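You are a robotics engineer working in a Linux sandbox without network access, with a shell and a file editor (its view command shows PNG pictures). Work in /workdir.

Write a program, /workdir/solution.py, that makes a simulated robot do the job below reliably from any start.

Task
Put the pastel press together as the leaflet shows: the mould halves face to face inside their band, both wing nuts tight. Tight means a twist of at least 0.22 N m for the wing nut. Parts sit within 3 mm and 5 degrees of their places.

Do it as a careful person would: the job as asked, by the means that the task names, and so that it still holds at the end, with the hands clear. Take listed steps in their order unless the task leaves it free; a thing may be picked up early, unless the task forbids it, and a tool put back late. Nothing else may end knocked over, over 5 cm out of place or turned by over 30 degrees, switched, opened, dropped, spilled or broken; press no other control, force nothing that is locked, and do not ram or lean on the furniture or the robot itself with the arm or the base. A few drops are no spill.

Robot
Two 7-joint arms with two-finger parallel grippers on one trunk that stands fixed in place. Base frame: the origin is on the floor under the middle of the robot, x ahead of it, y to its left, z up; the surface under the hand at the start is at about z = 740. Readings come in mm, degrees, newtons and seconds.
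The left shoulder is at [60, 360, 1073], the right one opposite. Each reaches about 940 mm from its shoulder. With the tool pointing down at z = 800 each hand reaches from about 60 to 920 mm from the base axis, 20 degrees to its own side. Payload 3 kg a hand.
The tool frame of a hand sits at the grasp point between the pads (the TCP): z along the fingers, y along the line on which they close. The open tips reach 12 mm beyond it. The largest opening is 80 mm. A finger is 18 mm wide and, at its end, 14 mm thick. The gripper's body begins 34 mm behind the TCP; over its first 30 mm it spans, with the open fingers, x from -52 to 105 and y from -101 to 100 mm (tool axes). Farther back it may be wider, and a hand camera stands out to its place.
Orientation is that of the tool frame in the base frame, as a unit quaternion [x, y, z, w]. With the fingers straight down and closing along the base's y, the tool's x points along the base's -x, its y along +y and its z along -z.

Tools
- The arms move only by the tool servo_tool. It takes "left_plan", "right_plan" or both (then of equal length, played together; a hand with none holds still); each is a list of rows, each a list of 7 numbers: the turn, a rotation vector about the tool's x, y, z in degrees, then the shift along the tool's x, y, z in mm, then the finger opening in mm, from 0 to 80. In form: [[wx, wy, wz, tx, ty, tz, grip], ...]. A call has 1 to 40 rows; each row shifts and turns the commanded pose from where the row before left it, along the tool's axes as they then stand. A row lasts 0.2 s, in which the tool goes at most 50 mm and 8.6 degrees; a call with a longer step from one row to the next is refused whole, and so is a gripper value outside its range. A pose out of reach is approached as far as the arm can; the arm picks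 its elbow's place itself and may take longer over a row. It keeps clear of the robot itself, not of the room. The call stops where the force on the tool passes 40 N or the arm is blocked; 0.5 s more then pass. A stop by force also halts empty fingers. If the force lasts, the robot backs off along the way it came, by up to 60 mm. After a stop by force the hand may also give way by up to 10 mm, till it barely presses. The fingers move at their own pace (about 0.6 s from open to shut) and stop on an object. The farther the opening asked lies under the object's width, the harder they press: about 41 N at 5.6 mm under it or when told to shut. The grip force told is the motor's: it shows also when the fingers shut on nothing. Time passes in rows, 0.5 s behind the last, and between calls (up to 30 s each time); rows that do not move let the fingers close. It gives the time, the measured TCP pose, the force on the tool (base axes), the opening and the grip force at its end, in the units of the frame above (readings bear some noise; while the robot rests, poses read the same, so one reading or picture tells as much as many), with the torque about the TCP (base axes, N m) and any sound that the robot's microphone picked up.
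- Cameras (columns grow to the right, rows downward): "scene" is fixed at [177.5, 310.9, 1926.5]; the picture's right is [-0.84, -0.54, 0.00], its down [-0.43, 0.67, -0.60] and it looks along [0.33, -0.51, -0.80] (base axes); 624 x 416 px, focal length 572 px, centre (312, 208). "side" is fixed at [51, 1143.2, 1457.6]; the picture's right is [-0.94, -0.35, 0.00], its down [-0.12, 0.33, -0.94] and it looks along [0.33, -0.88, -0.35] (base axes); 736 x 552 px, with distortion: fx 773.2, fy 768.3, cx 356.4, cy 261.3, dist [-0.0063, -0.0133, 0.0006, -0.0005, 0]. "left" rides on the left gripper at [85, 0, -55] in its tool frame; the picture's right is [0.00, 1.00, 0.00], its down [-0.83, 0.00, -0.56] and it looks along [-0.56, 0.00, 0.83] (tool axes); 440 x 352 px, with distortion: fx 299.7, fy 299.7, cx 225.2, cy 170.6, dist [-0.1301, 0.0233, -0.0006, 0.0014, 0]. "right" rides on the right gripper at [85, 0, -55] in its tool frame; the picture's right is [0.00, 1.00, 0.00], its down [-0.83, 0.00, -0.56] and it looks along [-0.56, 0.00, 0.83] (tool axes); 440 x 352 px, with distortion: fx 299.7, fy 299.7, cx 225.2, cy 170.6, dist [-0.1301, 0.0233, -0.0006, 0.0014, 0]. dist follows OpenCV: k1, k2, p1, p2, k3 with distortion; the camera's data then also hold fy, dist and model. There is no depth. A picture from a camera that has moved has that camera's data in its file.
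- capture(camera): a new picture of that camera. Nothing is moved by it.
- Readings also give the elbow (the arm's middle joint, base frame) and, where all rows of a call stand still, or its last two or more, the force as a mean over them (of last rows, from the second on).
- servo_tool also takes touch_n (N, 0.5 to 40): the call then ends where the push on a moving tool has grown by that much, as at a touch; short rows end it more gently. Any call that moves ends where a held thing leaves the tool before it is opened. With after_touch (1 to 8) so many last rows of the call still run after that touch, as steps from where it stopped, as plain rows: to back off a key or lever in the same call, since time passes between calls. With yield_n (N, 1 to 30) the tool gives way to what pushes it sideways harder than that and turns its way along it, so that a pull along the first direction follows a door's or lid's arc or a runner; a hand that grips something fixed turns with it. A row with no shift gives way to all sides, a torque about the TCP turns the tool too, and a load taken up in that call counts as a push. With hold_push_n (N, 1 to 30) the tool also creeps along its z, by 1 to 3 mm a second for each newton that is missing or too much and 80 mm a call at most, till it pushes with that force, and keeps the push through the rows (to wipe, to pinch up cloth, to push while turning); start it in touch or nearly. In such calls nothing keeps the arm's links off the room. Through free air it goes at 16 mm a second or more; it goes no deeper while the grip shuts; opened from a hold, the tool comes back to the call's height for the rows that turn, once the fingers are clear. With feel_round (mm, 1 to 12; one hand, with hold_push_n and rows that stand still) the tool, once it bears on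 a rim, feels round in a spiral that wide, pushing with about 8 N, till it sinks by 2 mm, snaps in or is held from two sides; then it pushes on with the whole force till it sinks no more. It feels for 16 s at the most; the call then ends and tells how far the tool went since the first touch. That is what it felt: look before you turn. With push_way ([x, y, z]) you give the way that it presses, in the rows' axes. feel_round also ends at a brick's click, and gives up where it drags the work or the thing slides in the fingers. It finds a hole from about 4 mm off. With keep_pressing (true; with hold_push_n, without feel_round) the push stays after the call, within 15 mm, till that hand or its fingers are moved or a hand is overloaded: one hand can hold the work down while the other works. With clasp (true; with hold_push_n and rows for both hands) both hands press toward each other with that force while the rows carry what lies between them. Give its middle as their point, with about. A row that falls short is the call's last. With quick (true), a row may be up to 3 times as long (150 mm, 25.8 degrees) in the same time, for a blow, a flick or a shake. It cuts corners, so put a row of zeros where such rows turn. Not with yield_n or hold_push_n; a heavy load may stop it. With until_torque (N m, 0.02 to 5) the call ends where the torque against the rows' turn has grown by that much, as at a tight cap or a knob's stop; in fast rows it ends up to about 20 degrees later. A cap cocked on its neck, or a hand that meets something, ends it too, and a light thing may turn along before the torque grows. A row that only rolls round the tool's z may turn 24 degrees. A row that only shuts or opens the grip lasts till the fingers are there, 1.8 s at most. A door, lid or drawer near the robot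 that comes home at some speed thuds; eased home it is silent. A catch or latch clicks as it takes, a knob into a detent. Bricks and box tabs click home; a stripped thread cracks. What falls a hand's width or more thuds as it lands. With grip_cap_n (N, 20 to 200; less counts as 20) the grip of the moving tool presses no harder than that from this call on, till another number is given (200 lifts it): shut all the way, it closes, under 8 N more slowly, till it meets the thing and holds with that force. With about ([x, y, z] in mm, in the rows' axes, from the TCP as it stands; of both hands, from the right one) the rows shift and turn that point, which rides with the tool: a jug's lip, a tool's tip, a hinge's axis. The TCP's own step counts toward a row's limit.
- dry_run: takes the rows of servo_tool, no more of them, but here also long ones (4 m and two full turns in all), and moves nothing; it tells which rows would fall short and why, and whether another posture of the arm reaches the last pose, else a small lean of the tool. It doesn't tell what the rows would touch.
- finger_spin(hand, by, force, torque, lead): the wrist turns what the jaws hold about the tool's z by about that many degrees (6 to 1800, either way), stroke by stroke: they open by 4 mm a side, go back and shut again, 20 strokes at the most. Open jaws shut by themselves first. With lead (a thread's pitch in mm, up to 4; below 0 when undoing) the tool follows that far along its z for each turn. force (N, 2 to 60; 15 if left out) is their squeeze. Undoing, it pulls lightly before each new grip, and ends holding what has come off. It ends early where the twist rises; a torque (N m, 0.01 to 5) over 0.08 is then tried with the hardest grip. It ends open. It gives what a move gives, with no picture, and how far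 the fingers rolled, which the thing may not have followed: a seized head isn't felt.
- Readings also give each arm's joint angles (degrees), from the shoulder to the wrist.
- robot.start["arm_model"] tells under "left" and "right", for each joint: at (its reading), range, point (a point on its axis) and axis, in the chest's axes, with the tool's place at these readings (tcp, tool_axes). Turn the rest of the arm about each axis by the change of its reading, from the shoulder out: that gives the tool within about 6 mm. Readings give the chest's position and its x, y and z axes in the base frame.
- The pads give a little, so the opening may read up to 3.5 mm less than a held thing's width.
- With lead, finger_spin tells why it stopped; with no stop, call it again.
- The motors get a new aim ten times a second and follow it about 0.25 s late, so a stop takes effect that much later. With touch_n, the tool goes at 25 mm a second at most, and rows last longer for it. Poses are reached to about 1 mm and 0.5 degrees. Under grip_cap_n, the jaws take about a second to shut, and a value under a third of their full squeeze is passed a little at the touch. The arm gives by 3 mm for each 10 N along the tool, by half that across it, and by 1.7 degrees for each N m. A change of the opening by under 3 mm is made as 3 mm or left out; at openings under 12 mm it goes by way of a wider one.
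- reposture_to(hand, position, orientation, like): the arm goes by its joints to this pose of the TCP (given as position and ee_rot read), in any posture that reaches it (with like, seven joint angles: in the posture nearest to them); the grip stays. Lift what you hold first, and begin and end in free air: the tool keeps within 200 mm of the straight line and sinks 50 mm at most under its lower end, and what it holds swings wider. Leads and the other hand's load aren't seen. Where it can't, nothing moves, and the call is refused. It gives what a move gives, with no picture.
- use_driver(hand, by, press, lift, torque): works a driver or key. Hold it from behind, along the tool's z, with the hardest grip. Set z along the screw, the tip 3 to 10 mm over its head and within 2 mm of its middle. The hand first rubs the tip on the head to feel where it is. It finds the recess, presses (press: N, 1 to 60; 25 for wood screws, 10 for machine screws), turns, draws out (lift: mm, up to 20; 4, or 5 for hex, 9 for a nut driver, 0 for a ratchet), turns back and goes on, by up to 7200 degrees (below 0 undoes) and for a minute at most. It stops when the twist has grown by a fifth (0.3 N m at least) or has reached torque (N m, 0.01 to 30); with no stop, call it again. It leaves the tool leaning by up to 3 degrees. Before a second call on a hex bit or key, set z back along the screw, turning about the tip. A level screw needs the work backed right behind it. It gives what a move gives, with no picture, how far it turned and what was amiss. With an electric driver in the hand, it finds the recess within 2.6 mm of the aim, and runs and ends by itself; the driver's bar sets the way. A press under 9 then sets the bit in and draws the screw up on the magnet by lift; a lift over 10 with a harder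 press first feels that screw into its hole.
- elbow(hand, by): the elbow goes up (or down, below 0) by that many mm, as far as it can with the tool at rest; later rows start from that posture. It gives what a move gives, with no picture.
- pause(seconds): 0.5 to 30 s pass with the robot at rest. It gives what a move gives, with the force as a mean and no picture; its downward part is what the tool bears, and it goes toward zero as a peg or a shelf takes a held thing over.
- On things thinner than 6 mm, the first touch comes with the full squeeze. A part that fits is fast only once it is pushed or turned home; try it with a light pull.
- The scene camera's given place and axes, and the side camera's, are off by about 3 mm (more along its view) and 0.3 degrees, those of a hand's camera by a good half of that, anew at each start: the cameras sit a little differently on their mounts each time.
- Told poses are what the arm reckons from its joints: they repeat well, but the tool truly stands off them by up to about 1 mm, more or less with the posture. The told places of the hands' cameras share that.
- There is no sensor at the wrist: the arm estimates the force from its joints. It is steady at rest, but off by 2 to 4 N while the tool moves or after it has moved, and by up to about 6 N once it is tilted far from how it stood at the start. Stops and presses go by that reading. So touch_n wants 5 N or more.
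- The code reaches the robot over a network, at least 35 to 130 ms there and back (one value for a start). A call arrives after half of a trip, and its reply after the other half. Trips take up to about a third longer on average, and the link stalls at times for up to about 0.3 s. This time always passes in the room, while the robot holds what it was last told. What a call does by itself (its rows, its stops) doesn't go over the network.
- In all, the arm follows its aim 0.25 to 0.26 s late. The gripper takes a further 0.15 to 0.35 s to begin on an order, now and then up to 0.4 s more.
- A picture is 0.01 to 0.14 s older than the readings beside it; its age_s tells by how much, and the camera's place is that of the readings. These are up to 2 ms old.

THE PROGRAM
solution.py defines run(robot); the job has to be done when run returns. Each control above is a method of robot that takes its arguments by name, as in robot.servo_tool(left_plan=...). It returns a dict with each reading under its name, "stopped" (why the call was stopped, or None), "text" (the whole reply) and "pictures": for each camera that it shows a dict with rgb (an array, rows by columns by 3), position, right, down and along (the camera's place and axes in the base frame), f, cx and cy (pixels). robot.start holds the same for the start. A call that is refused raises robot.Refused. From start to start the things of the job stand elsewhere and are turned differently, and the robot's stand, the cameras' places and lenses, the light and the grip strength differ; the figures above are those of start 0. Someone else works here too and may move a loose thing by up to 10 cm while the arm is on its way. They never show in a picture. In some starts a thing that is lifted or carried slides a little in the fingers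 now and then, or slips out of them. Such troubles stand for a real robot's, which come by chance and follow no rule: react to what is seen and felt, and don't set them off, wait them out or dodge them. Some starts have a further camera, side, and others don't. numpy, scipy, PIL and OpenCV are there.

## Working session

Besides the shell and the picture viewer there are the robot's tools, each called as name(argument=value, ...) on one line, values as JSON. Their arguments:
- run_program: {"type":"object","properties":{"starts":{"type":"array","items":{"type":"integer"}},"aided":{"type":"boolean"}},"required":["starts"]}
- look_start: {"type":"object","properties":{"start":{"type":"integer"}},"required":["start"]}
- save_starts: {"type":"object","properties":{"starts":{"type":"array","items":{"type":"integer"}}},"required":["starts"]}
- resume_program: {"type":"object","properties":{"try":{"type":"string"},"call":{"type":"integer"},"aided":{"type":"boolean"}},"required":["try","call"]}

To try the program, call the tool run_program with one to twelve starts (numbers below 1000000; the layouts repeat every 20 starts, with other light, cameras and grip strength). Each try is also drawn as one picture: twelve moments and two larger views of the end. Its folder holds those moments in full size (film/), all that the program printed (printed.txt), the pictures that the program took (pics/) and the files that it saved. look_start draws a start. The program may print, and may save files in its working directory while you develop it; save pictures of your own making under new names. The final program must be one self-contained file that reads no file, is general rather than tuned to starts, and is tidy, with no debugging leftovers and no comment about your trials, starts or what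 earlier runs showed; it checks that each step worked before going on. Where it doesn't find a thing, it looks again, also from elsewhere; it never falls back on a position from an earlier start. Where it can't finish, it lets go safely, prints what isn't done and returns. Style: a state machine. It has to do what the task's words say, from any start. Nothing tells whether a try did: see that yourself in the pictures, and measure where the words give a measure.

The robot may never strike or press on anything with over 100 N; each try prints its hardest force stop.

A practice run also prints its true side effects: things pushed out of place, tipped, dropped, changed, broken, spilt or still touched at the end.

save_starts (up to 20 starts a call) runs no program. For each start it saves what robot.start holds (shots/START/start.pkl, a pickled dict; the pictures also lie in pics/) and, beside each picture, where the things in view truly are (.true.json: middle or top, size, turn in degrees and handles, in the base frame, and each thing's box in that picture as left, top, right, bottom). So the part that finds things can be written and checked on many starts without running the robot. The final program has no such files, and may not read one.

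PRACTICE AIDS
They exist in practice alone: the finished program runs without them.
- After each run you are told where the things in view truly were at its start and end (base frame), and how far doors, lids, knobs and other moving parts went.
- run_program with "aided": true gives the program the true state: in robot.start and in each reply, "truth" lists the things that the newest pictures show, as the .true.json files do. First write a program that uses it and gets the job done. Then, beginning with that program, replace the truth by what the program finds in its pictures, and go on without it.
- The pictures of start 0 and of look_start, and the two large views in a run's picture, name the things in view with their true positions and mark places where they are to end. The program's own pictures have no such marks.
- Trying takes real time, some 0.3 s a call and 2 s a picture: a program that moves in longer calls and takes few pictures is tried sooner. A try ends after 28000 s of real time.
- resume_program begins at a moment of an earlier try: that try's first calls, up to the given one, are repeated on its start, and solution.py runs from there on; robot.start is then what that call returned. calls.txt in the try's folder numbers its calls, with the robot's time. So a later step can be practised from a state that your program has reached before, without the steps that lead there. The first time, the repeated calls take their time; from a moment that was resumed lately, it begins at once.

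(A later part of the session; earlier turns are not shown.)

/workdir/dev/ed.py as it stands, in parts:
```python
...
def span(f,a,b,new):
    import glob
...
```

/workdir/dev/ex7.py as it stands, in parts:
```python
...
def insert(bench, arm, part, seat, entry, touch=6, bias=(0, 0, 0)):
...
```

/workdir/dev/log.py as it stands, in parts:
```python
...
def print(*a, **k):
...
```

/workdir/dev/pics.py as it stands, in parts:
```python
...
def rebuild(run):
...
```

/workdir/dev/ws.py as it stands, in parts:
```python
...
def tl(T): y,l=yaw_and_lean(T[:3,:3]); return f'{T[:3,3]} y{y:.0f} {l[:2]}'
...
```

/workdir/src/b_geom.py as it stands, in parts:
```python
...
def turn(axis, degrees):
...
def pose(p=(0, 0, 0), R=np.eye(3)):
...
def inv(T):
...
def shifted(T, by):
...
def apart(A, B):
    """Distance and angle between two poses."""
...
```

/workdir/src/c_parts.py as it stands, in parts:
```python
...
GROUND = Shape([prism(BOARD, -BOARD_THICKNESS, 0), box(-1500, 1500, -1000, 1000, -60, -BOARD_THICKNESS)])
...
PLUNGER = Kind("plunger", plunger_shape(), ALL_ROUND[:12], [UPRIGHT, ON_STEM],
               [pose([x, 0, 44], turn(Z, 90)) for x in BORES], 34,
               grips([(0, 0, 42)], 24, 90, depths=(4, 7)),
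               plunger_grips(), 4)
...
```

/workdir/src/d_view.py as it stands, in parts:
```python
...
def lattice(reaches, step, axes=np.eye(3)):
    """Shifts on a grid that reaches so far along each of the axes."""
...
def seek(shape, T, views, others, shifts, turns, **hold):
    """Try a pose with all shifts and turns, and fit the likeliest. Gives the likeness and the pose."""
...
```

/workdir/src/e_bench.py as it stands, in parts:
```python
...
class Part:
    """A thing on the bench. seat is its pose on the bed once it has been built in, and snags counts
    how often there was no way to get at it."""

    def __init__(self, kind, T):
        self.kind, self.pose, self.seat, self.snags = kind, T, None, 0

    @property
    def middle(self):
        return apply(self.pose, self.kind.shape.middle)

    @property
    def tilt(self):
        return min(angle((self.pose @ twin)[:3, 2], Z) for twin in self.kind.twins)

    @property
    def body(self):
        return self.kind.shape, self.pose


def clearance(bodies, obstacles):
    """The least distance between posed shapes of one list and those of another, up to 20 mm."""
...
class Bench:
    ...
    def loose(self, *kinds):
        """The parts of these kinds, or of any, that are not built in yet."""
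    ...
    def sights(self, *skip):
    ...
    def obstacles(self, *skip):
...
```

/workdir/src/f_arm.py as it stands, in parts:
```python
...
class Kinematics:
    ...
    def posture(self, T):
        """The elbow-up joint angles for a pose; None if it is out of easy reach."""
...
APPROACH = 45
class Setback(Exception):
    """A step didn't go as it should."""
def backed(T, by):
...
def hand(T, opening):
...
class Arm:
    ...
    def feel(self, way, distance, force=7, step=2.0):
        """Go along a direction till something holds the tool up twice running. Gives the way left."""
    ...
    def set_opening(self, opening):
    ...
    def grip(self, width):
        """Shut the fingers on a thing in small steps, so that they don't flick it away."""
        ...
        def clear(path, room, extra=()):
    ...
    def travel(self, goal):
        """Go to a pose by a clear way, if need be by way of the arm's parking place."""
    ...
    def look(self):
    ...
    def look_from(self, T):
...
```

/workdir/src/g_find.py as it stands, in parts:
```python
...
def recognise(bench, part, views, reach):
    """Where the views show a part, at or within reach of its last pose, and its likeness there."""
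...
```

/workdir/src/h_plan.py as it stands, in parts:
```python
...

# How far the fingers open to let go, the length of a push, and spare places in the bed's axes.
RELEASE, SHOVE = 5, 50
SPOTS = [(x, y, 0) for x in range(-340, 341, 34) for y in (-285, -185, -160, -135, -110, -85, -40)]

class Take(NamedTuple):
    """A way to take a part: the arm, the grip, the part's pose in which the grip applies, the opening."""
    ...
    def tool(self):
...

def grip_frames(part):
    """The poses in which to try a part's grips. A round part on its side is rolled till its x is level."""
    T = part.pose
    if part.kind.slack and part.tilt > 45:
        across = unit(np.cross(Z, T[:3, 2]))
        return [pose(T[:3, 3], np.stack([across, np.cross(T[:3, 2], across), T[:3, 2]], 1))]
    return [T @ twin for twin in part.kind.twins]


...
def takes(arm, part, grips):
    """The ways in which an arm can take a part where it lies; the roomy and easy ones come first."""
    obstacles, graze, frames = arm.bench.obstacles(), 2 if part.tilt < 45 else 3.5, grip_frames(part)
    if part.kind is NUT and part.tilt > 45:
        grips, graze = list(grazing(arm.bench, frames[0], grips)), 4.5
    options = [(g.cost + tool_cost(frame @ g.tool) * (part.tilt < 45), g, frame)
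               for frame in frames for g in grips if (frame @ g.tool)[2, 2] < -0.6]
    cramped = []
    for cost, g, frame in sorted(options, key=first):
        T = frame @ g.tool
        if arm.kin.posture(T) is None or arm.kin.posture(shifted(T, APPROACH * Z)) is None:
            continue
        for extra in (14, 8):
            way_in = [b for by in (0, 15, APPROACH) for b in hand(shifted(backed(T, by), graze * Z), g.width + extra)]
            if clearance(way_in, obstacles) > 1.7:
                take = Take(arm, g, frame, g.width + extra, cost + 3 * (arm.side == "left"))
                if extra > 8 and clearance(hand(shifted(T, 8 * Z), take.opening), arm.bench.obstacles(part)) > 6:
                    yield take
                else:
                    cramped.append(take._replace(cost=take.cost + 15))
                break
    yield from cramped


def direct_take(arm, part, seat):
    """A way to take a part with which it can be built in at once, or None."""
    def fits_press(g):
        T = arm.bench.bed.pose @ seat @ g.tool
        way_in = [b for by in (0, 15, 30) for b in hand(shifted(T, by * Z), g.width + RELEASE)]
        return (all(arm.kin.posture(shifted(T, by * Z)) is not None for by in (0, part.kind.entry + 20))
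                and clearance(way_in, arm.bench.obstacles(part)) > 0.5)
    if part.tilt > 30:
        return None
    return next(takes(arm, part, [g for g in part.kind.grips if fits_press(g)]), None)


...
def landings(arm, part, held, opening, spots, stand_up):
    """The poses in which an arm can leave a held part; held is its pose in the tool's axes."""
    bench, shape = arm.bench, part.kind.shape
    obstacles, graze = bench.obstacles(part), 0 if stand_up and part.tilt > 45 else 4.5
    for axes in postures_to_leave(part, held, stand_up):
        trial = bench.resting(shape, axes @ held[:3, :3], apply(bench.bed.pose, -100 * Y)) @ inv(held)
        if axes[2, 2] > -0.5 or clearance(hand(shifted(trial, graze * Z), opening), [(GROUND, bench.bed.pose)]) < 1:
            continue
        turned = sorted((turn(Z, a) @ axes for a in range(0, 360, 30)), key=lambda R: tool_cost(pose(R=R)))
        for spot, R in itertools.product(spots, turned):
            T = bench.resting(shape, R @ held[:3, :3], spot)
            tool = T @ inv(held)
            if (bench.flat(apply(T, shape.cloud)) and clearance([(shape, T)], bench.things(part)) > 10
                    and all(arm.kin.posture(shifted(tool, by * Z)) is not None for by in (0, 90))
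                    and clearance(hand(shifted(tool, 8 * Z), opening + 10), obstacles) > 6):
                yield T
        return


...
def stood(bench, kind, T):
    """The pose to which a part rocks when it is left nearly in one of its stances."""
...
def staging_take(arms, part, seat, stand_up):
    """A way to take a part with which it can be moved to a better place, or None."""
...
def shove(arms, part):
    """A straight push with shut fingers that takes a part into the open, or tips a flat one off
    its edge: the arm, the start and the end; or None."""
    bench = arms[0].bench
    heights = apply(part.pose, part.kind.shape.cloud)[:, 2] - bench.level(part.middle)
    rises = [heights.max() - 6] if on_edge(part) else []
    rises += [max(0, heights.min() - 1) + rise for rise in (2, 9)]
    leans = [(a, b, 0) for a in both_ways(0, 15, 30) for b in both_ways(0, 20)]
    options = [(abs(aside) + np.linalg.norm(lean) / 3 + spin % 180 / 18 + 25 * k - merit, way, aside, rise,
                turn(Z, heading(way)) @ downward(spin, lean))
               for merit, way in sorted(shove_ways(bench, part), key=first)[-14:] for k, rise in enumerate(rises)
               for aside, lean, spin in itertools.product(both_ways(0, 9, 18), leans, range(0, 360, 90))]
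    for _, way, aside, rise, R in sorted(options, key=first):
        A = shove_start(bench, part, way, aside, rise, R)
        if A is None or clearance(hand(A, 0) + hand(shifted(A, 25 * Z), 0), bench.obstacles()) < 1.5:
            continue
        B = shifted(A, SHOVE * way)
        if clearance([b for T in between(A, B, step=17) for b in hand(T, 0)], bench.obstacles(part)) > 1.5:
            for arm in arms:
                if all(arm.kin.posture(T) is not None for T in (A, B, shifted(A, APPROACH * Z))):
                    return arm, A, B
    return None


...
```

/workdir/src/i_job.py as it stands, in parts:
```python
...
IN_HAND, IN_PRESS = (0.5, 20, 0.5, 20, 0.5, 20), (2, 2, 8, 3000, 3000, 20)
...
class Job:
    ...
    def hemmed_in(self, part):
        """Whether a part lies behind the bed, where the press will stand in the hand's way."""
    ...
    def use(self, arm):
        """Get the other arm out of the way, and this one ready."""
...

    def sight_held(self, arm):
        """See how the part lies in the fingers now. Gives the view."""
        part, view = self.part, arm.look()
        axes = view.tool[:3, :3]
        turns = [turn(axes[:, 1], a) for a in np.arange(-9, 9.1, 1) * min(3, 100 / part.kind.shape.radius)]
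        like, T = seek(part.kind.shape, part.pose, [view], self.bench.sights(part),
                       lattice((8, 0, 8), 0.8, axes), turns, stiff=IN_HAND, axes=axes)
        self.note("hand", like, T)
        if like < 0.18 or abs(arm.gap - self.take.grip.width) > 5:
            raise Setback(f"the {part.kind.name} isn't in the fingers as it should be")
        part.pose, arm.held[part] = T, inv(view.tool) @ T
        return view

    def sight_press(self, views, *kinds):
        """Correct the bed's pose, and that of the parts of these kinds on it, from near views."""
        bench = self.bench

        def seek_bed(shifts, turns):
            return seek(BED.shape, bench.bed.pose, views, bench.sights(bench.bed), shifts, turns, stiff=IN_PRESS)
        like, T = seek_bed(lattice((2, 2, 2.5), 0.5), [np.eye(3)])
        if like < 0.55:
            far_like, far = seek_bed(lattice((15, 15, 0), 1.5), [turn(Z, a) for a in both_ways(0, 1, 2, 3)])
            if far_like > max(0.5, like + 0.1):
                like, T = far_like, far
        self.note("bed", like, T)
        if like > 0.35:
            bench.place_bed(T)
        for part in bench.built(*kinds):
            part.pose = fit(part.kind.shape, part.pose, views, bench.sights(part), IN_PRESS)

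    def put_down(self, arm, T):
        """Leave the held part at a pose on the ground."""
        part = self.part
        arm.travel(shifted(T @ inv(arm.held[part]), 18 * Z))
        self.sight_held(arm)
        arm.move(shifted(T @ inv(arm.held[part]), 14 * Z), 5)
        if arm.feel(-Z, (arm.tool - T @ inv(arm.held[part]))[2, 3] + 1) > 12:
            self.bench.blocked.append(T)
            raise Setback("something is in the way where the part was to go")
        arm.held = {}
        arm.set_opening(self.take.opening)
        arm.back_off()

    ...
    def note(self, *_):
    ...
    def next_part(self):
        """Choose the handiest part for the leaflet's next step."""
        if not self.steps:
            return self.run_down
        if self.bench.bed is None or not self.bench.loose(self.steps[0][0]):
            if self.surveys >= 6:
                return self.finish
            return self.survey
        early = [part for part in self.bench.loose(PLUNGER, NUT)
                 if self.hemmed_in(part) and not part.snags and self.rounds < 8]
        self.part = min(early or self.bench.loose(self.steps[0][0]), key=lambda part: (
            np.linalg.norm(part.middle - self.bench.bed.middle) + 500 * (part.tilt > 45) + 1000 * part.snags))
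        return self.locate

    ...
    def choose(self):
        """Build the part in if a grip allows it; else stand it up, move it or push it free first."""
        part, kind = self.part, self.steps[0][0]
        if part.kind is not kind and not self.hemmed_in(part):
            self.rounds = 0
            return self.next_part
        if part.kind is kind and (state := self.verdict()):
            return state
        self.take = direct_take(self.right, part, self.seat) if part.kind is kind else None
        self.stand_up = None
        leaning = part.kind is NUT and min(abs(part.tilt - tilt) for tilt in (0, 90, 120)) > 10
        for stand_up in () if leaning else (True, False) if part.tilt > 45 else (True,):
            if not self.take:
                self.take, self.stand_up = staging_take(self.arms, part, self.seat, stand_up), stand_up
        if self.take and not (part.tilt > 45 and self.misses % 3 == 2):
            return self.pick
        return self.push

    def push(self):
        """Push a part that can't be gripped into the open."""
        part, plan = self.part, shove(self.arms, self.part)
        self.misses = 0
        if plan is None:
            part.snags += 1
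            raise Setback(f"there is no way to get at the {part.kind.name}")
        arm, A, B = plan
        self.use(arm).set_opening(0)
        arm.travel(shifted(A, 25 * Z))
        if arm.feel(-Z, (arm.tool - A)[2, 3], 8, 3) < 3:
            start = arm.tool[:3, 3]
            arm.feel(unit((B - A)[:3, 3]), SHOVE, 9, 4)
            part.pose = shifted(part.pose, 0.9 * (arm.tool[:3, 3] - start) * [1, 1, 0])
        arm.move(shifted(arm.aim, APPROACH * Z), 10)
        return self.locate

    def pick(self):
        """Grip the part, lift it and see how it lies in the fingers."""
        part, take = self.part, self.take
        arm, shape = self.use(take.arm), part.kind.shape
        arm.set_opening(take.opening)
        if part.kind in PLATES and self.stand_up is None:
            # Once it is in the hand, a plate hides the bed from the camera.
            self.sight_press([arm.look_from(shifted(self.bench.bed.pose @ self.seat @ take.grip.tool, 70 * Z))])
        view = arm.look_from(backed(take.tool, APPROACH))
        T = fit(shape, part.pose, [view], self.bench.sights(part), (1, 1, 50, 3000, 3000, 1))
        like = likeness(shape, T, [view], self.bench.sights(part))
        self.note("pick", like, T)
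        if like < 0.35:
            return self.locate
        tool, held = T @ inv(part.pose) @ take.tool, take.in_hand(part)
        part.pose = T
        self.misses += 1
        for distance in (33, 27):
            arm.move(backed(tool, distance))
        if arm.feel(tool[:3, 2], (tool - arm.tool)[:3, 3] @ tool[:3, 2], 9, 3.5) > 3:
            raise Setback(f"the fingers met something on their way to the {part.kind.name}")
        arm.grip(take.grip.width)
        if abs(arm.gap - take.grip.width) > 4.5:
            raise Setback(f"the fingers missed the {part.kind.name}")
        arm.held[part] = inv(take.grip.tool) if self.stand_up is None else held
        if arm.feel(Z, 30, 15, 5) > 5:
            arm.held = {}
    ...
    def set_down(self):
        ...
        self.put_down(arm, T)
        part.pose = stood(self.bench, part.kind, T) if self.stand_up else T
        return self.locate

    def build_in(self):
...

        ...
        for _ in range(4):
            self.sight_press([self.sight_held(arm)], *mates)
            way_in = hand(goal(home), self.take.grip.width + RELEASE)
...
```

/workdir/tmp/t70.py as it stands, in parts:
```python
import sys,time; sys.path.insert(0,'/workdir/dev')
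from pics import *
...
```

```bash
cd /workdir && cat > tmp/e2.py <<'EOF'
import sys; sys.path.insert(0,'/workdir/dev'); from ed import *
# parts remember what didn't work
sub('e','''    """A thing on the bench. seat is its pose on the bed once it has been built in, and snags counts
    how often there was no way to get at it."""

    def __init__(self, kind, T):
        self.kind, self.pose, self.seat, self.snags = kind, T, None, 0
''','''    """A thing on the bench. seat is its pose on the bed once it has been built in, snags counts how
    often it lay too cramped to be gripped, and balked lists the tool poses that no hand got to."""

    def __init__(self, kind, T):
        self.kind, self.pose, self.seat, self.snags, self.balked = kind, T, None, 0, []

    def shuns(self, T):
        return any(max(apart(T, B)) < 10 for B in self.balked)
''')
sub('h','''# How far the fingers open to let go, the length of a push, and spare places in the bed's axes.
RELEASE, SHOVE = 5, 50
''','''# The room that a grip must leave round the hand: less with each snag of the part.
ROOM = (1.7, 0.6, -0.6)
# How far the fingers open to let go, the length of a push, and spare places in the bed's axes.
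RELEASE, SHOVE = 5, 50
''')
sub('h','''def grip_frames(part):''','''def shaft(T, opening, rises=(0, 15, 30, 60)):
    """The hand at several heights above a pose."""
    return [body for rise in rises for body in hand(shifted(T, rise * Z), opening)]


def grip_frames(part):''')
span('h','''    cramped = []
''','def direct_take','''    needed, cramped = ROOM[min(part.snags, len(ROOM) - 1)], []
    for cost, g, frame in sorted(options, key=first):
        T = frame @ g.tool
        if part.shuns(T) or arm.kin.posture(T) is None or arm.kin.posture(shifted(T, APPROACH * Z)) is None:
            continue
        for opening in (g.width + 14, g.width + 8):
            room = clearance([b for by in (0, 15, 30) for b in shaft(backed(T, by), opening, [graze])], obstacles)
            if room > needed and clearance(shaft(backed(T, APPROACH), opening), obstacles) > 2:
                take = Take(arm, g, frame, opening, cost + 3 * (arm.side == "left") + 20 * max(0, ROOM[0] - room))
                if (opening > g.width + 8 and room > ROOM[0]
                        and clearance(shaft(T, opening, [8]), arm.bench.obstacles(part)) > 6):
                    yield take
                else:
                    cramped.append(take._replace(cost=take.cost + 15))
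                if room > ROOM[0]:
                    break
    yield from sorted(cramped, key=lambda take: take.cost)


''')
sub('h','''        way_in = [b for by in (0, 15, 30) for b in hand(shifted(T, by * Z), g.width + RELEASE)]
''','''        way_in = shaft(T, g.width + RELEASE, (0, 15, 30))
''')
sub('h','clearance(hand(shifted(trial, graze * Z), opening), [(GROUND','clearance(shaft(trial, opening, [graze]), [(GROUND')
sub('h','clearance(hand(shifted(tool, 8 * Z), opening + 10), obstacles) > 6','clearance(shaft(tool, opening + 10, (8, 35, 65)), obstacles) > 6')
sub('h','if A is None or clearance(hand(A, 0) + hand(shifted(A, 25 * Z), 0), bench.obstacles()) < 1.5:',
        'if A is None or part.shuns(A) or clearance(shaft(A, 0, (0, 25, 50, 80)), bench.obstacles()) < 1.5:')
# job
span('i','    def sight_held','    def sight_press','''    def sight_held(self, arm):
        """See how the part lies in the fingers now. Gives the view, or None if it doesn't show the part."""
        part, view = self.part, arm.look()
        axes = view.tool[:3, :3]
        turns = [turn(axes[:, 1], a) for a in np.arange(-9, 9.1, 1) * min(3, 100 / part.kind.shape.radius)]
        like, T = seek(part.kind.shape, part.pose, [view], self.bench.sights(part),
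                       lattice((8, 0, 8), 0.8, axes), turns, stiff=IN_HAND, axes=axes)
        self.note("hand", like, T)
        if like < 0.18:
            return None
        part.pose, arm.held[part] = T, inv(view.tool) @ T
        return view

    def check_hold(self, arm):
        """Make sure of the grip; a part that is only being moved may be hidden by the fingers. Gives the view."""
        view = self.sight_held(arm)
        if abs(arm.gap - self.take.grip.width) > 5 or view is None and self.stand_up is None:
            raise Setback(f"the {self.part.kind.name} isn't in the fingers as it should be")
        return view

''')
sub('i','''        if arm.feel(-Z, (arm.tool - T @ inv(arm.held[part]))[2, 3] + 1) > 12:
''','''        if arm.feel(-Z, (arm.tool - T @ inv(arm.held[part]))[2, 3] + 1) > 12 and len(self.bench.blocked) < 3:
''')
sub('i','''        arm.held = {}
        arm.set_opening(self.take.opening)
''','''        arm.held = {}
        arm.set_opening(min(80, max(self.take.opening, arm.gap + 8)))
''')
sub('i','''        self.sight_held(arm)
        self.misses = 0
''','''        self.check_hold(arm)
        self.misses = 0
''')
sub('i','self.sight_press([self.sight_held(arm)], *mates)','self.sight_press([self.check_hold(arm)], *mates)')
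sub('i','if self.hemmed_in(part) and not part.snags and self.rounds < 8]','if self.hemmed_in(part) and part.snags < len(ROOM) + 1 and self.rounds < 8]')
sub('i','+ 1000 * part.snags))','+ 400 * part.snags))')
span('i','        self.misses = 0\n        if plan is None:','        if arm.feel(-Z, (arm.tool - A)','''        self.misses = 0
        part.snags += 1
        if plan is None and part.snags < len(ROOM):
            return self.choose
        if plan is None:
            raise Setback(f"there is no way to get at the {part.kind.name}")
        arm, A, B = plan
        part.balked.append(A)
        self.use(arm).set_opening(0)
        arm.travel(shifted(A, 25 * Z))
''')
sub('i','''        view = arm.look_from(backed(take.tool, APPROACH))
''','''        part.balked.append(take.tool)
        view = arm.look_from(backed(take.tool, APPROACH))
''')
sub('i','''        if like < 0.35:
            return self.locate
        tool, held''','''        if like < 0.35:
            return self.locate
        tool, held''')
sub('i','''        arm.grip(take.grip.width)
''','''        part.balked.clear()
        arm.grip(take.grip.width)
''')
EOF
python3 tmp/e2.py && python3 tmp/t70.py | head -9; python3 tmp/t.py 2>&1 | grep -v '^  '
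```

```text
t 0.0069122314453125
[('bed', array([0., 0., 0.])), ('leaflet', array([215. , 116.6, -10.8])), ('mould half', array([-328.5,    7.6,    2. ])), ('mould half', array([-277.5,  -85.4,    2.2])), ('band', array([-257.9, -143.3,   -0.8])), ('guide', array([  -0. , -143.6,    7.9])), ('plunger', array([ 237.4, -152.1,    1.2])), ('plunger', array([282.8,  57.7,   1.1])), ('plunger', array([203.6, -70.4,   1.9])), ('bar', array([310.5, -23.9,  -0.8])), ('wing nut', array([259.9, -91.2,   9.8])), ('wing nut', array([  34.5, -225.9,   -1.3]))]
rss 85.6875
[array([ 637.6, -472.2,  759.4]), array([ 497.4, -243.5,  748.8])]
0.6908883003781098 [ 578.5 -297.9  758.3] 90.00064140115398
True None
False ('right', '[ 584.2 -294.5  763.9] y30 [-12.6  21.6]', 57)
route True
0 20.0 ground
leaflet [215.3 118.3 -10.8] -1.116590340231221
(39, 41) 0.66 [ -0.7 104.6  -3.8] [-0.3  1.   0.1]
right takes 0 []
left takes 0 []
staging [False, False]
ways [(-214, 15), (-192, 30), (-178, 45), (-159, 60), (-135, 75), (-125, 90), (-112, 105), (-88, 120)]
shove ('right', '[ 849.1 -217.2  770.1] y-165 [-15.4 -19.7]', np.float64(105.00000000000001))
(54, 57) 0.59 [-11.5 103.6  -3.8] [-0.3  0.9  0.1]
right takes 0 []
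left takes 0 []
staging [False, False]
ways [(-216, 0), (-201, 15), (-193, 30), (-181, 45), (-90, 120)]
shove None
```

```bash
cd /workdir && python3 - <<'EOF'
import sys; sys.path.insert(0,'/workdir/dev'); from ed import *
sub('i','part.snags < len(ROOM) + 1 and','part.snags <= len(ROOM) and')
EOF
cat > tmp/t71.py <<'EOF'
import sys,time; sys.path.insert(0,'/workdir/dev')
from pics import *
job=rebuild('043_start71'); B=job.bench; iB=inv(B.bed.pose)
part=job.part=max(B.loose(PLUNGER),key=lambda p:p.middle[0])
for pair in ((39,41),(54,57)):
    like,part.pose=recognise(B,part,[job.view(n) for n in pair],70); print(pair,round(like,2),(iB@part.pose)[:3,3],(iB@part.pose)[:3,2])
    for part.snags in (0,1,2):
        t=time.time()
        print(part.snags,[(len(list(takes(arm,part,PLUNGER.spare_grips+PLUNGER.grips)))) for arm in job.arms],[(k:=staging_take(job.arms,part,job.seat,s)) and (k.arm.side,k.grip.width,k.opening,tl(k.tool),round(k.cost)) for s in (True,False)],round(time.time()-t,1))
EOF
python3 tmp/t71.py; ls runs/043_start71*/ runs/043_start71*/pics | head -60
```

```text
(39, 41) 0.66 [ -0.7 104.6  -3.8] [-0.3  1.   0.1]
0 [0, 0] [None, None] 4.7
1 [2, 0] [None, ('right', 16.5, 30.5, '[ 843.9 -195.1  754.9] y-176 [ -3.7 -26.9]', 80)] 16.2
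2 [2, 0] [None, ('right', 16.5, 30.5, '[ 843.9 -195.1  754.9] y-176 [ -3.7 -26.9]', 80)] 16.1
(54, 57) 0.59 [-11.5 103.6  -3.8] [-0.3  0.9  0.1]
0 [0, 0] [None, None] 4.8
1 [2, 0] [None, ('right', 16.5, 24.5, '[ 842.8 -184.2  754.9] y-175 [ -3.3 -27. ]', 93)] 9.4
2 [10, 0] [None, ('right', 16.5, 24.5, '[ 842.8 -184.2  754.9] y-175 [ -3.3 -27. ]', 93)] 9.4
runs/043_start71/:
calls.txt
film
film.png
pics
printed.txt
solution.py

runs/043_start71/pics:
000_left.json
000_left.png
000_right.json
000_right.png
000_scene.json
000_scene.png
000_side.json
000_side.png
005_left.json
005_left.png
008_left.json
008_left.png
010_left.json
010_left.png
013_left.json
013_left.png
019_right.json
019_right.png
021_right.json
021_right.png
024_right.json
024_right.png
026_right.json
026_right.png
029_right.json
029_right.png
031_right.json
031_right.png
034_right.json
034_right.png
036_right.json
036_right.png
039_right.json
039_right.png
041_right.json
041_right.png
054_right.json
054_right.png
057_right.json
057_right.png
060_right.json
060_right.png
062_right.json
062_right.png
066_right.json
066_right.png
069_right.json
069_right.png
072_right.json
072_right.png
084_right.json
```

```bash
cd /workdir && python3 - <<'EOF'
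import sys; sys.path.insert(0,'/workdir/dev'); from ed import *
sub('i','''        if self.take and not (part.tilt > 45 and self.misses % 3 == 2):
            return self.pick
        return self.push
''','''        if self.take:
            return self.push if part.tilt > 45 and self.misses % 3 == 2 else self.pick
        part.snags += 1
        return self.choose if part.snags == 1 else self.push
''')
sub('i','''        self.misses = 0
        part.snags += 1
''','''        self.misses = 0
''')
sub('i','''        part.pose = stood(self.bench, part.kind, T) if self.stand_up else T
''','''        part.pose, part.snags = stood(self.bench, part.kind, T) if self.stand_up else T, 0
''')
EOF
python3 dev/final.py; diff <(cat tmp/src_bak6/i_job.py) src/i_job.py
```

```text
unused: [] []
1962 lines; long: []
103c103
<         """See how the part lies in the fingers now. Gives the view."""
---
>         """See how the part lies in the fingers now. Gives the view, or None if it doesn't show the part."""
110,111c110,111
<         if like < 0.18 or abs(arm.gap - self.take.grip.width) > 5:
<             raise Setback(f"the {part.kind.name} isn't in the fingers as it should be")
---
>         if like < 0.18:
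>             return None
114a115,121
>     def check_hold(self, arm):
>         """Make sure of the grip; a part that is only being moved may be hidden by the fingers. Gives the view."""
>         view = self.sight_held(arm)
>         if abs(arm.gap - self.take.grip.width) > 5 or view is None and self.stand_up is None:
>             raise Setback(f"the {self.part.kind.name} isn't in the fingers as it should be")
>         return view
> 
138c145
<         if arm.feel(-Z, (arm.tool - T @ inv(arm.held[part]))[2, 3] + 1) > 12:
---
>         if arm.feel(-Z, (arm.tool - T @ inv(arm.held[part]))[2, 3] + 1) > 12 and len(self.bench.blocked) < 3:
142c149
<         arm.set_opening(self.take.opening)
---
>         arm.set_opening(min(80, max(self.take.opening, arm.gap + 8)))
242c249
<                  if self.hemmed_in(part) and not part.snags and self.rounds < 8]
---
>                  if self.hemmed_in(part) and part.snags <= len(ROOM) and self.rounds < 8]
244c251
<             np.linalg.norm(part.middle - self.bench.bed.middle) + 500 * (part.tilt > 45) + 1000 * part.snags))
---
>             np.linalg.norm(part.middle - self.bench.bed.middle) + 500 * (part.tilt > 45) + 400 * part.snags))
300,302c307,310
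<         if self.take and not (part.tilt > 45 and self.misses % 3 == 2):
<             return self.pick
<         return self.push
---
>         if self.take:
>             return self.push if part.tilt > 45 and self.misses % 3 == 2 else self.pick
>         part.snags += 1
>         return self.choose if part.snags == 1 else self.push
307a316,317
>         if plan is None and part.snags < len(ROOM):
>             return self.choose
309d318
<             part.snags += 1
311a321
>         part.balked.append(A)
328a339
>         part.balked.append(take.tool)
341a353
>         part.balked.clear()
349c361
<         self.sight_held(arm)
---
>         self.check_hold(arm)
361c373
<         part.pose = stood(self.bench, part.kind, T) if self.stand_up else T
---
>         part.pose, part.snags = stood(self.bench, part.kind, T) if self.stand_up else T, 0
378c390
<             self.sight_press([self.sight_held(arm)], *mates)
---
>             self.sight_press([self.check_hold(arm)], *mates)
```

run_program(starts=[86,87,88,89,90,91])

```text
start 86: the program ran to its end; ended at 1702 s after 730 calls; force stops 0; side effects: none; picture: runs/044_start86/film.png
truly, at the start (base frame, mm): mould half middle [776.0, 142.0, 781.0], turned -124.0 degrees; mould half middle [790.0, 32.0, 781.0], turned -54.0 degrees; steel mould band middle [615.0, 76.0, 760.0], turned 77.0 degrees; red plunger guide middle [588.0, -200.0, 764.0], turned -90.0 degrees; beech plunger middle [672.0, -387.0, 776.0], turned 68.0 degrees; beech plunger middle [814.0, -504.0, 776.0], turned -65.0 degrees; beech plunger middle [736.0, -487.0, 776.0], turned -13.0 degrees; black press bar middle [672.0, -504.0, 758.0], turned -107.0 degrees; wing nut middle [525.0, -274.0, 760.0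], turned 156.0 degrees; wing nut middle [550.0, -480.0, 760.0], turned 95.0 degrees; press board middle [673.0, -200.0, 752.0], turned -90.0 degrees; press bed middle [733.0, -200.0, 812.0], turned -90.0 degrees
truly, at the end (base frame, mm): mould half middle [745.0, -200.0, 789.0], turned -90.0 degrees; mould half middle [722.0, -200.0, 789.0], turned 90.0 degrees; steel mould band middle [733.0, -200.0, 794.0], turned 90.0 degrees; red plunger guide middle [733.0, -200.0, 824.0], turned 90.0 degrees; beech plunger middle [733.0, -169.0, 819.0], turned -30.0 degrees; beech plunger middle [733.0, -230.0, 819.0], turned -151.0 degrees; beech plunger middle [733.0, -200.0, 819.0], turned -110.0 degrees; black press bar middle [733.0, -199.0, 852.0], turned 90.0 degrees; wing nut middle [734.0, -130.0, 870.0], turned -1.0 degrees; wing nut middle [733.0, -270.0, 870.0], turned 48.0 degrees
mould half is in
mould half is in
band is in
guide is in
plunger is in
plunger is in
plunger is in
bar is in
wing nut is in
wing nut is in
done

start 87: the program ran to its end; ended at 1622 s after 705 calls; force stops 0; side effects: none; picture: runs/044_start87/film.png
truly, at the start (base frame, mm): mould half middle [784.0, 70.0, 781.0], turned -90.0 degrees; mould half middle [694.0, 104.0, 781.0], turned -103.0 degrees; steel mould band middle [594.0, 94.0, 760.0], turned -56.0 degrees; red plunger guide middle [588.0, -200.0, 764.0], turned -90.0 degrees; beech plunger middle [785.0, -417.0, 776.0], turned 81.0 degrees; beech plunger middle [734.0, -514.0, 776.0], turned 51.0 degrees; beech plunger middle [525.0, -467.0, 776.0], turned 23.0 degrees; black press bar middle [683.0, -455.0, 758.0], turned -90.0 degrees; wing nut middle [528.0, -368.0, 760.0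], turned -157.0 degrees; wing nut middle [618.0, -487.0, 760.0], turned 158.0 degrees
truly, at the end (base frame, mm): mould half middle [722.0, -199.0, 789.0], turned 90.0 degrees; mould half middle [745.0, -199.0, 789.0], turned -90.0 degrees; steel mould band middle [734.0, -199.0, 794.0], turned 90.0 degrees; red plunger guide middle [733.0, -199.0, 824.0], turned 90.0 degrees; beech plunger middle [733.0, -168.0, 819.0], turned -15.0 degrees; beech plunger middle [733.0, -199.0, 819.0], turned -40.0 degrees; beech plunger middle [734.0, -230.0, 819.0], turned -72.0 degrees; black press bar middle [733.0, -200.0, 852.0], turned 90.0 degrees; wing nut middle [733.0, -130.0, 870.0], turned -150.0 degrees; wing nut middle [733.0, -270.0, 870.0], turned 40.0 degrees
mould half is in
mould half is in
band is in
guide is in
plunger is in
plunger is in
plunger is in
bar is in
wing nut is in
wing nut is in
done

start 88: the program ran to its end; ended at 1654 s after 676 calls; force stops 1, the hardest at 40 N; side effects: none; picture: runs/044_start88/film.png
truly, at the start (base frame, mm): mould half middle [814.0, 108.0, 781.0], turned -100.0 degrees; mould half middle [703.0, 166.0, 781.0], turned -60.0 degrees; steel mould band middle [546.0, 79.0, 760.0], turned -166.0 degrees; red plunger guide middle [588.0, -200.0, 764.0], turned -90.0 degrees; beech plunger middle [660.0, -254.0, 776.0], turned 176.0 degrees; beech plunger middle [594.0, -496.0, 776.0], turned 74.0 degrees; beech plunger middle [554.0, -562.0, 776.0], turned 148.0 degrees; black press bar middle [654.0, -490.0, 758.0], turned -80.0 degrees; wing nut middle [522.0, -260.0, 760.0], turned -58.0 degrees; wing nut middle [500.0, -424.0, 749.0], turned -66.0 degrees; press bed middle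 [733.0, -200.0, 812.0], turned -90.0 degrees; press board middle [673.0, -200.0, 752.0], turned -90.0 degrees; blue painting t-shirt middle [953.0, -22.0, 784.0], its own corners (two of the hem, then the upper outer ends) [[1047.0, -14.0, 744.0], [943.0, -40.0, 742.0], [1034.0, 107.0, 752.0], [1022.0, -82.0, 741.0]], the middle of its top edge [843.0, 10.0, 745.0], 12% lying open
truly, at the end (base frame, mm): mould half middle [745.0, -201.0, 789.0], turned -90.0 degrees; steel mould band middle [735.0, -201.0, 794.0], turned -90.0 degrees; red plunger guide middle [734.0, -201.0, 824.0], turned 90.0 degrees; beech plunger middle [734.0, -170.0, 819.0], turned 90.0 degrees; beech plunger middle [734.0, -200.0, 819.0], turned -9.0 degrees; beech plunger middle [734.0, -232.0, 819.0], turned 63.0 degrees; black press bar middle [734.0, -202.0, 852.0], turned 89.0 degrees; wing nut middle [734.0, -131.0, 870.0], turned 1.0 degrees; wing nut middle [733.0, -271.0, 870.0], turned 49.0 degrees
mould half is in
mould half is in
band is in
guide is in
plunger is in
plunger is in
plunger is in
bar is in
wing nut is in
wing nut is in
done

start 89: the program ran to its end; ended at 1834 s after 748 calls; force stops 0; side effects: none; picture: runs/044_start89/film.png
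truly, at the start (base frame, mm): mould half middle [790.0, 34.0, 781.0], turned 100.0 degrees; mould half middle [697.0, 96.0, 781.0], turned 30.0 degrees; steel mould band middle [571.0, 29.0, 760.0], turned -18.0 degrees; red plunger guide middle [588.0, -250.0, 764.0], turned -90.0 degrees; beech plunger middle [814.0, -349.0, 776.0], turned -115.0 degrees; beech plunger middle [781.0, -745.0, 751.0], turned -21.0 degrees; beech plunger middle [643.0, -643.0, 765.0], turned 0.0 degrees; black press bar middle [619.0, -551.0, 758.0], turned -171.0 degrees; wing nut middle [537.0, -385.0, 760.0], turned 104.0 degrees; wing nut middle [544.0, -463.0, 760.0], turned -74.0 degrees; press bed middle [733.0, -250.0, 812.0], turned -90.0 degrees; press board middle [673.0, -250.0, 752.0], turned -90.0 degrees; blue painting t-shirt middle [953.0, -72.0, 784.0], its own corners (two of the hem, then the upper outer ends) [[1047.0, -64.0, 744.0], [943.0, -90.0, 742.0], [1034.0, 57.0, 752.0], [1022.0, -132.0, 741.0]], the middle of its top edge [843.0, -40.0, 745.0], 12% lying open
truly, at the end (base frame, mm): mould half middle [722.0, -250.0, 789.0], turned 90.0 degrees; mould half middle [745.0, -250.0, 789.0], turned -90.0 degrees; steel mould band middle [734.0, -250.0, 794.0], turned 90.0 degrees; red plunger guide middle [734.0, -251.0, 824.0], turned 90.0 degrees; beech plunger middle [734.0, -219.0, 819.0], turned 150.0 degrees; beech plunger middle [734.0, -281.0, 819.0], turned -43.0 degrees; beech plunger middle [733.0, -250.0, 819.0], turned -92.0 degrees; black press bar middle [734.0, -251.0, 852.0], turned 90.0 degrees; wing nut middle [733.0, -181.0, 870.0], turned 21.0 degrees; wing nut middle [733.0, -321.0, 870.0], turned 5.0 degrees
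mould half is in
mould half is in
band is in
guide is in
plunger is in
plunger is in
plunger is in
setback in build_in: the right arm didn't get there: stopped in row 5 (right hand): the held thing left the tool; the commanded pose is now the measured one
bar is in
wing nut is in
wing nut is in
done

start 90: the program ran to its end; ended at 1330 s after 581 calls; force stops 1, the hardest at 40 N; side effects: none; picture: runs/044_start90/film.png
truly, at the start (base frame, mm): mould half middle [657.0, 75.0, 781.0], turned -95.0 degrees; mould half middle [744.0, 118.0, 781.0], turned -152.0 degrees; steel mould band middle [585.0, 57.0, 760.0], turned 85.0 degrees; red plunger guide middle [588.0, -200.0, 764.0], turned -90.0 degrees; beech plunger middle [663.0, -404.0, 776.0], turned 53.0 degrees; beech plunger middle [791.0, -483.0, 776.0], turned -101.0 degrees; beech plunger middle [581.0, -438.0, 776.0], turned -153.0 degrees; black press bar middle [709.0, -511.0, 758.0], turned -87.0 degrees; wing nut middle [499.0, -242.0, 749.0], turned -48.0 degrees; wing nut middle [639.0, -471.0, 760.0], turned -17.0 degrees; press board middle [673.0, -200.0, 752.0], turned -90.0 degrees; press bed middle [733.0, -200.0, 812.0], turned -90.0 degrees; blue painting t-shirt middle [953.0, -22.0, 784.0], its own corners (two of the hem, then the upper outer ends) [[1047.0, -14.0, 744.0], [943.0, -40.0, 742.0], [1034.0, 107.0, 752.0], [1022.0, -82.0, 741.0]], the middle of its top edge [843.0, 10.0, 745.0], 12% lying open
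truly, at the end (base frame, mm): mould half middle [721.0, -199.0, 789.0], turned 90.0 degrees; mould half middle [744.0, -199.0, 789.0], turned -90.0 degrees; steel mould band middle [733.0, -199.0, 794.0], turned 90.0 degrees; red plunger guide middle [733.0, -199.0, 824.0], turned 90.0 degrees; beech plunger middle [733.0, -168.0, 819.0], turned -42.0 degrees; beech plunger middle [732.0, -230.0, 819.0], turned 176.0 degrees; beech plunger middle [732.0, -199.0, 819.0], turned 120.0 degrees; black press bar middle [732.0, -200.0, 852.0], turned 90.0 degrees; wing nut middle [733.0, -130.0, 870.0], turned -2.0 degrees; wing nut middle [732.0, -270.0, 870.0], turned -121.0 degrees
mould half is in
mould half is in
band is in
guide is in
plunger is in
plunger is in
plunger is in
bar is in
wing nut is in
wing nut is in
done

start 91: the program ran to its end; ended at 1445 s after 640 calls; force stops 0; side effects: none; picture: runs/044_start91/film.png
truly, at the start (base frame, mm): mould half middle [798.0, 120.0, 781.0], turned -112.0 degrees; mould half middle [656.0, 62.0, 781.0], turned -113.0 degrees; steel mould band middle [487.0, 52.0, 757.0], turned 139.0 degrees; red plunger guide middle [588.0, -200.0, 764.0], turned -90.0 degrees; beech plunger middle [637.0, -279.0, 776.0], turned 106.0 degrees; beech plunger middle [861.0, -192.0, 751.0], turned 46.0 degrees; beech plunger middle [618.0, -495.0, 776.0], turned 174.0 degrees; black press bar middle [703.0, -518.0, 758.0], turned 67.0 degrees; wing nut middle [533.0, -278.0, 760.0], turned -153.0 degrees; wing nut middle [581.0, -437.0, 760.0], turned -25.0 degrees; press board middle [673.0, -200.0, 752.0], turned -90.0 degrees
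truly, at the end (base frame, mm): mould half middle [745.0, -200.0, 789.0], turned -90.0 degrees; mould half middle [723.0, -200.0, 789.0], turned 90.0 degrees; steel mould band middle [735.0, -200.0, 794.0], turned -90.0 degrees; red plunger guide middle [734.0, -200.0, 824.0], turned 90.0 degrees; beech plunger middle [735.0, -169.0, 819.0], turned 18.0 degrees; beech plunger middle [734.0, -232.0, 819.0], turned 165.0 degrees; beech plunger middle [734.0, -200.0, 819.0], turned 87.0 degrees; black press bar middle [735.0, -199.0, 852.0], turned -90.0 degrees; wing nut middle [734.0, -130.0, 870.0], turned 1.0 degrees; wing nut middle [734.0, -270.0, 870.0], turned 55.0 degrees
mould half is in
mould half is in
band is in
guide is in
plunger is in
plunger is in
plunger is in
bar is in
wing nut is in
wing nut is in
done
```

```bash
cd /workdir && cp solution.py tmp/solution_044.py && cmp solution.py runs/044_start86/solution.py && ls runs | tail -7
```

```text
043_start71
044_start86
044_start87
044_start88
044_start89
044_start90
044_start91
```

View /workdir/runs/044_start88/film.png

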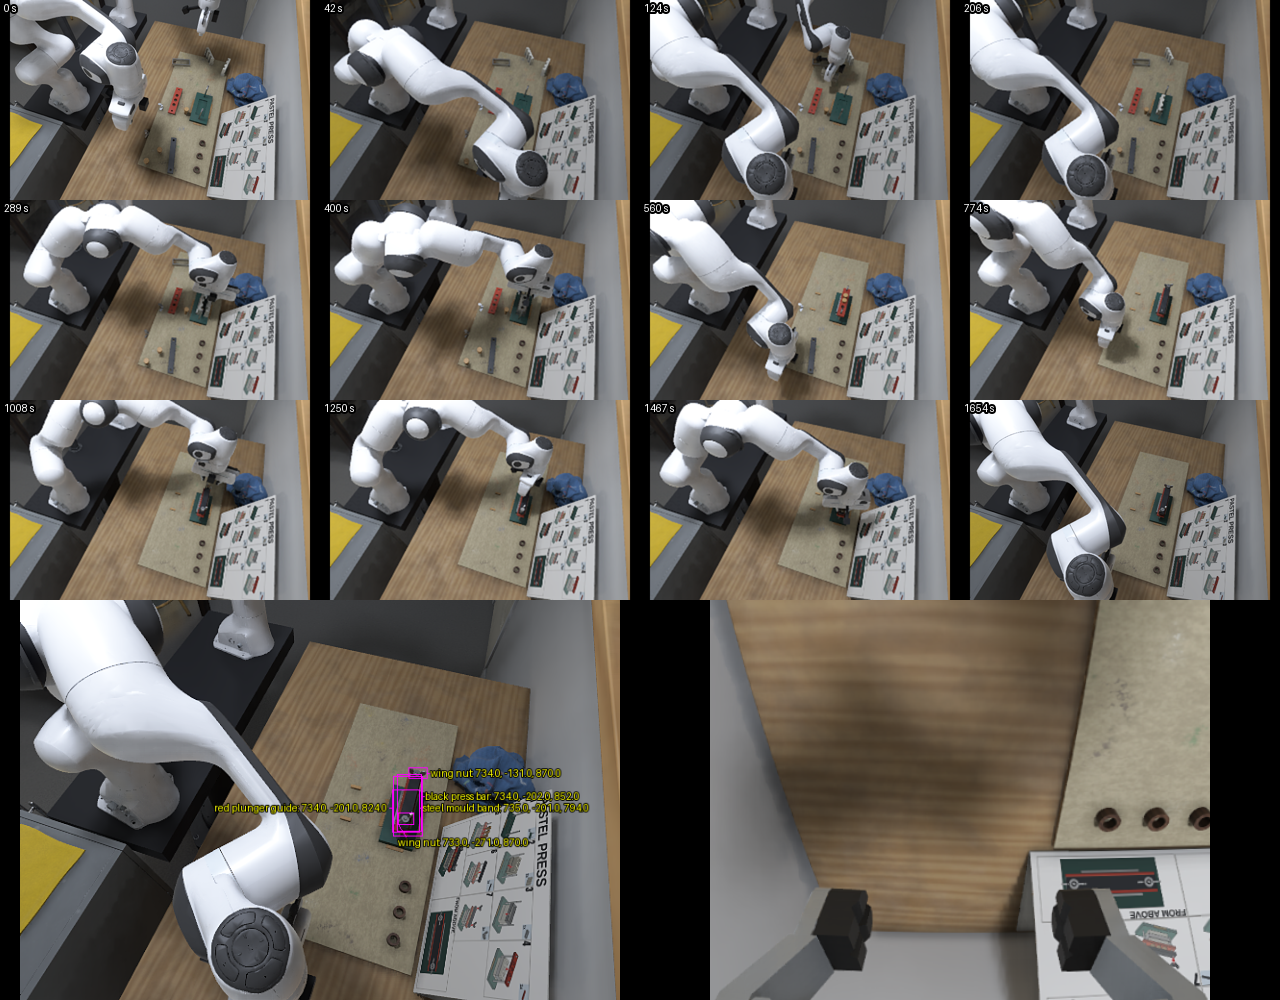

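```bash
cd /workdir && ls runs/044_start88/pics/*.png | awk -F/ '{printf "%s ", $NF}'; echo; grep -n -i "stop" runs/044_start88/calls.txt runs/044_start90/calls.txt | head
```

```text
000_left.png 000_right.png 000_scene.png 000_side.png 005_left.png 007_left.png 010_left.png 012_left.png 018_right.png 020_right.png 023_right.png 025_right.png 028_right.png 030_right.png 033_right.png 035_right.png 038_right.png 040_right.png 046_left.png 057_left.png 060_left.png 070_right.png 072_right.png 076_right.png 087_right.png 091_right.png 099_right.png 101_right.png 104_right.png 109_left.png 120_left.png 122_left.png 132_right.png 134_right.png 138_right.png 149_right.png 152_right.png 159_right.png 175_right.png 177_right.png 179_right.png 183_right.png 194_right.png 197_right.png 204_right.png 206_right.png 208_right.png 212_right.png 214_right.png 224_right.png 228_right.png 238_right.png 240_right.png 242_right.png 245_right.png 256_right.png 259_right.png 265_right.png 268_right.png 270_right.png 273_right.png 283_right.png 287_right.png 293_right.png 295_right.png 297_right.png 301_right.png 311_right.png 314_right.png 322_right.png 324_right.png 326_right.png 329_right.png 331_right.png 342_right.png 345_right.png 351_right.png 353_right.png 356_right.png 360_left.png 370_left.png 373_left.png 381_right.png 383_right.png 386_right.png 397_right.png 400_right.png 407_right.png 409_right.png 412_right.png 420_right.png 422_right.png 425_right.png 437_right.png 439_right.png 446_right.png 448_right.png 452_right.png 462_right.png 464_right.png 471_right.png 473_right.png 476_right.png 487_right.png 490_right.png 497_right.png 499_right.png 538_right.png 592_right.png 611_right.png 625_right.png 645_right.png 660_right.png 680_right.png 694_right.png 708_right.png 723_right.png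 
```

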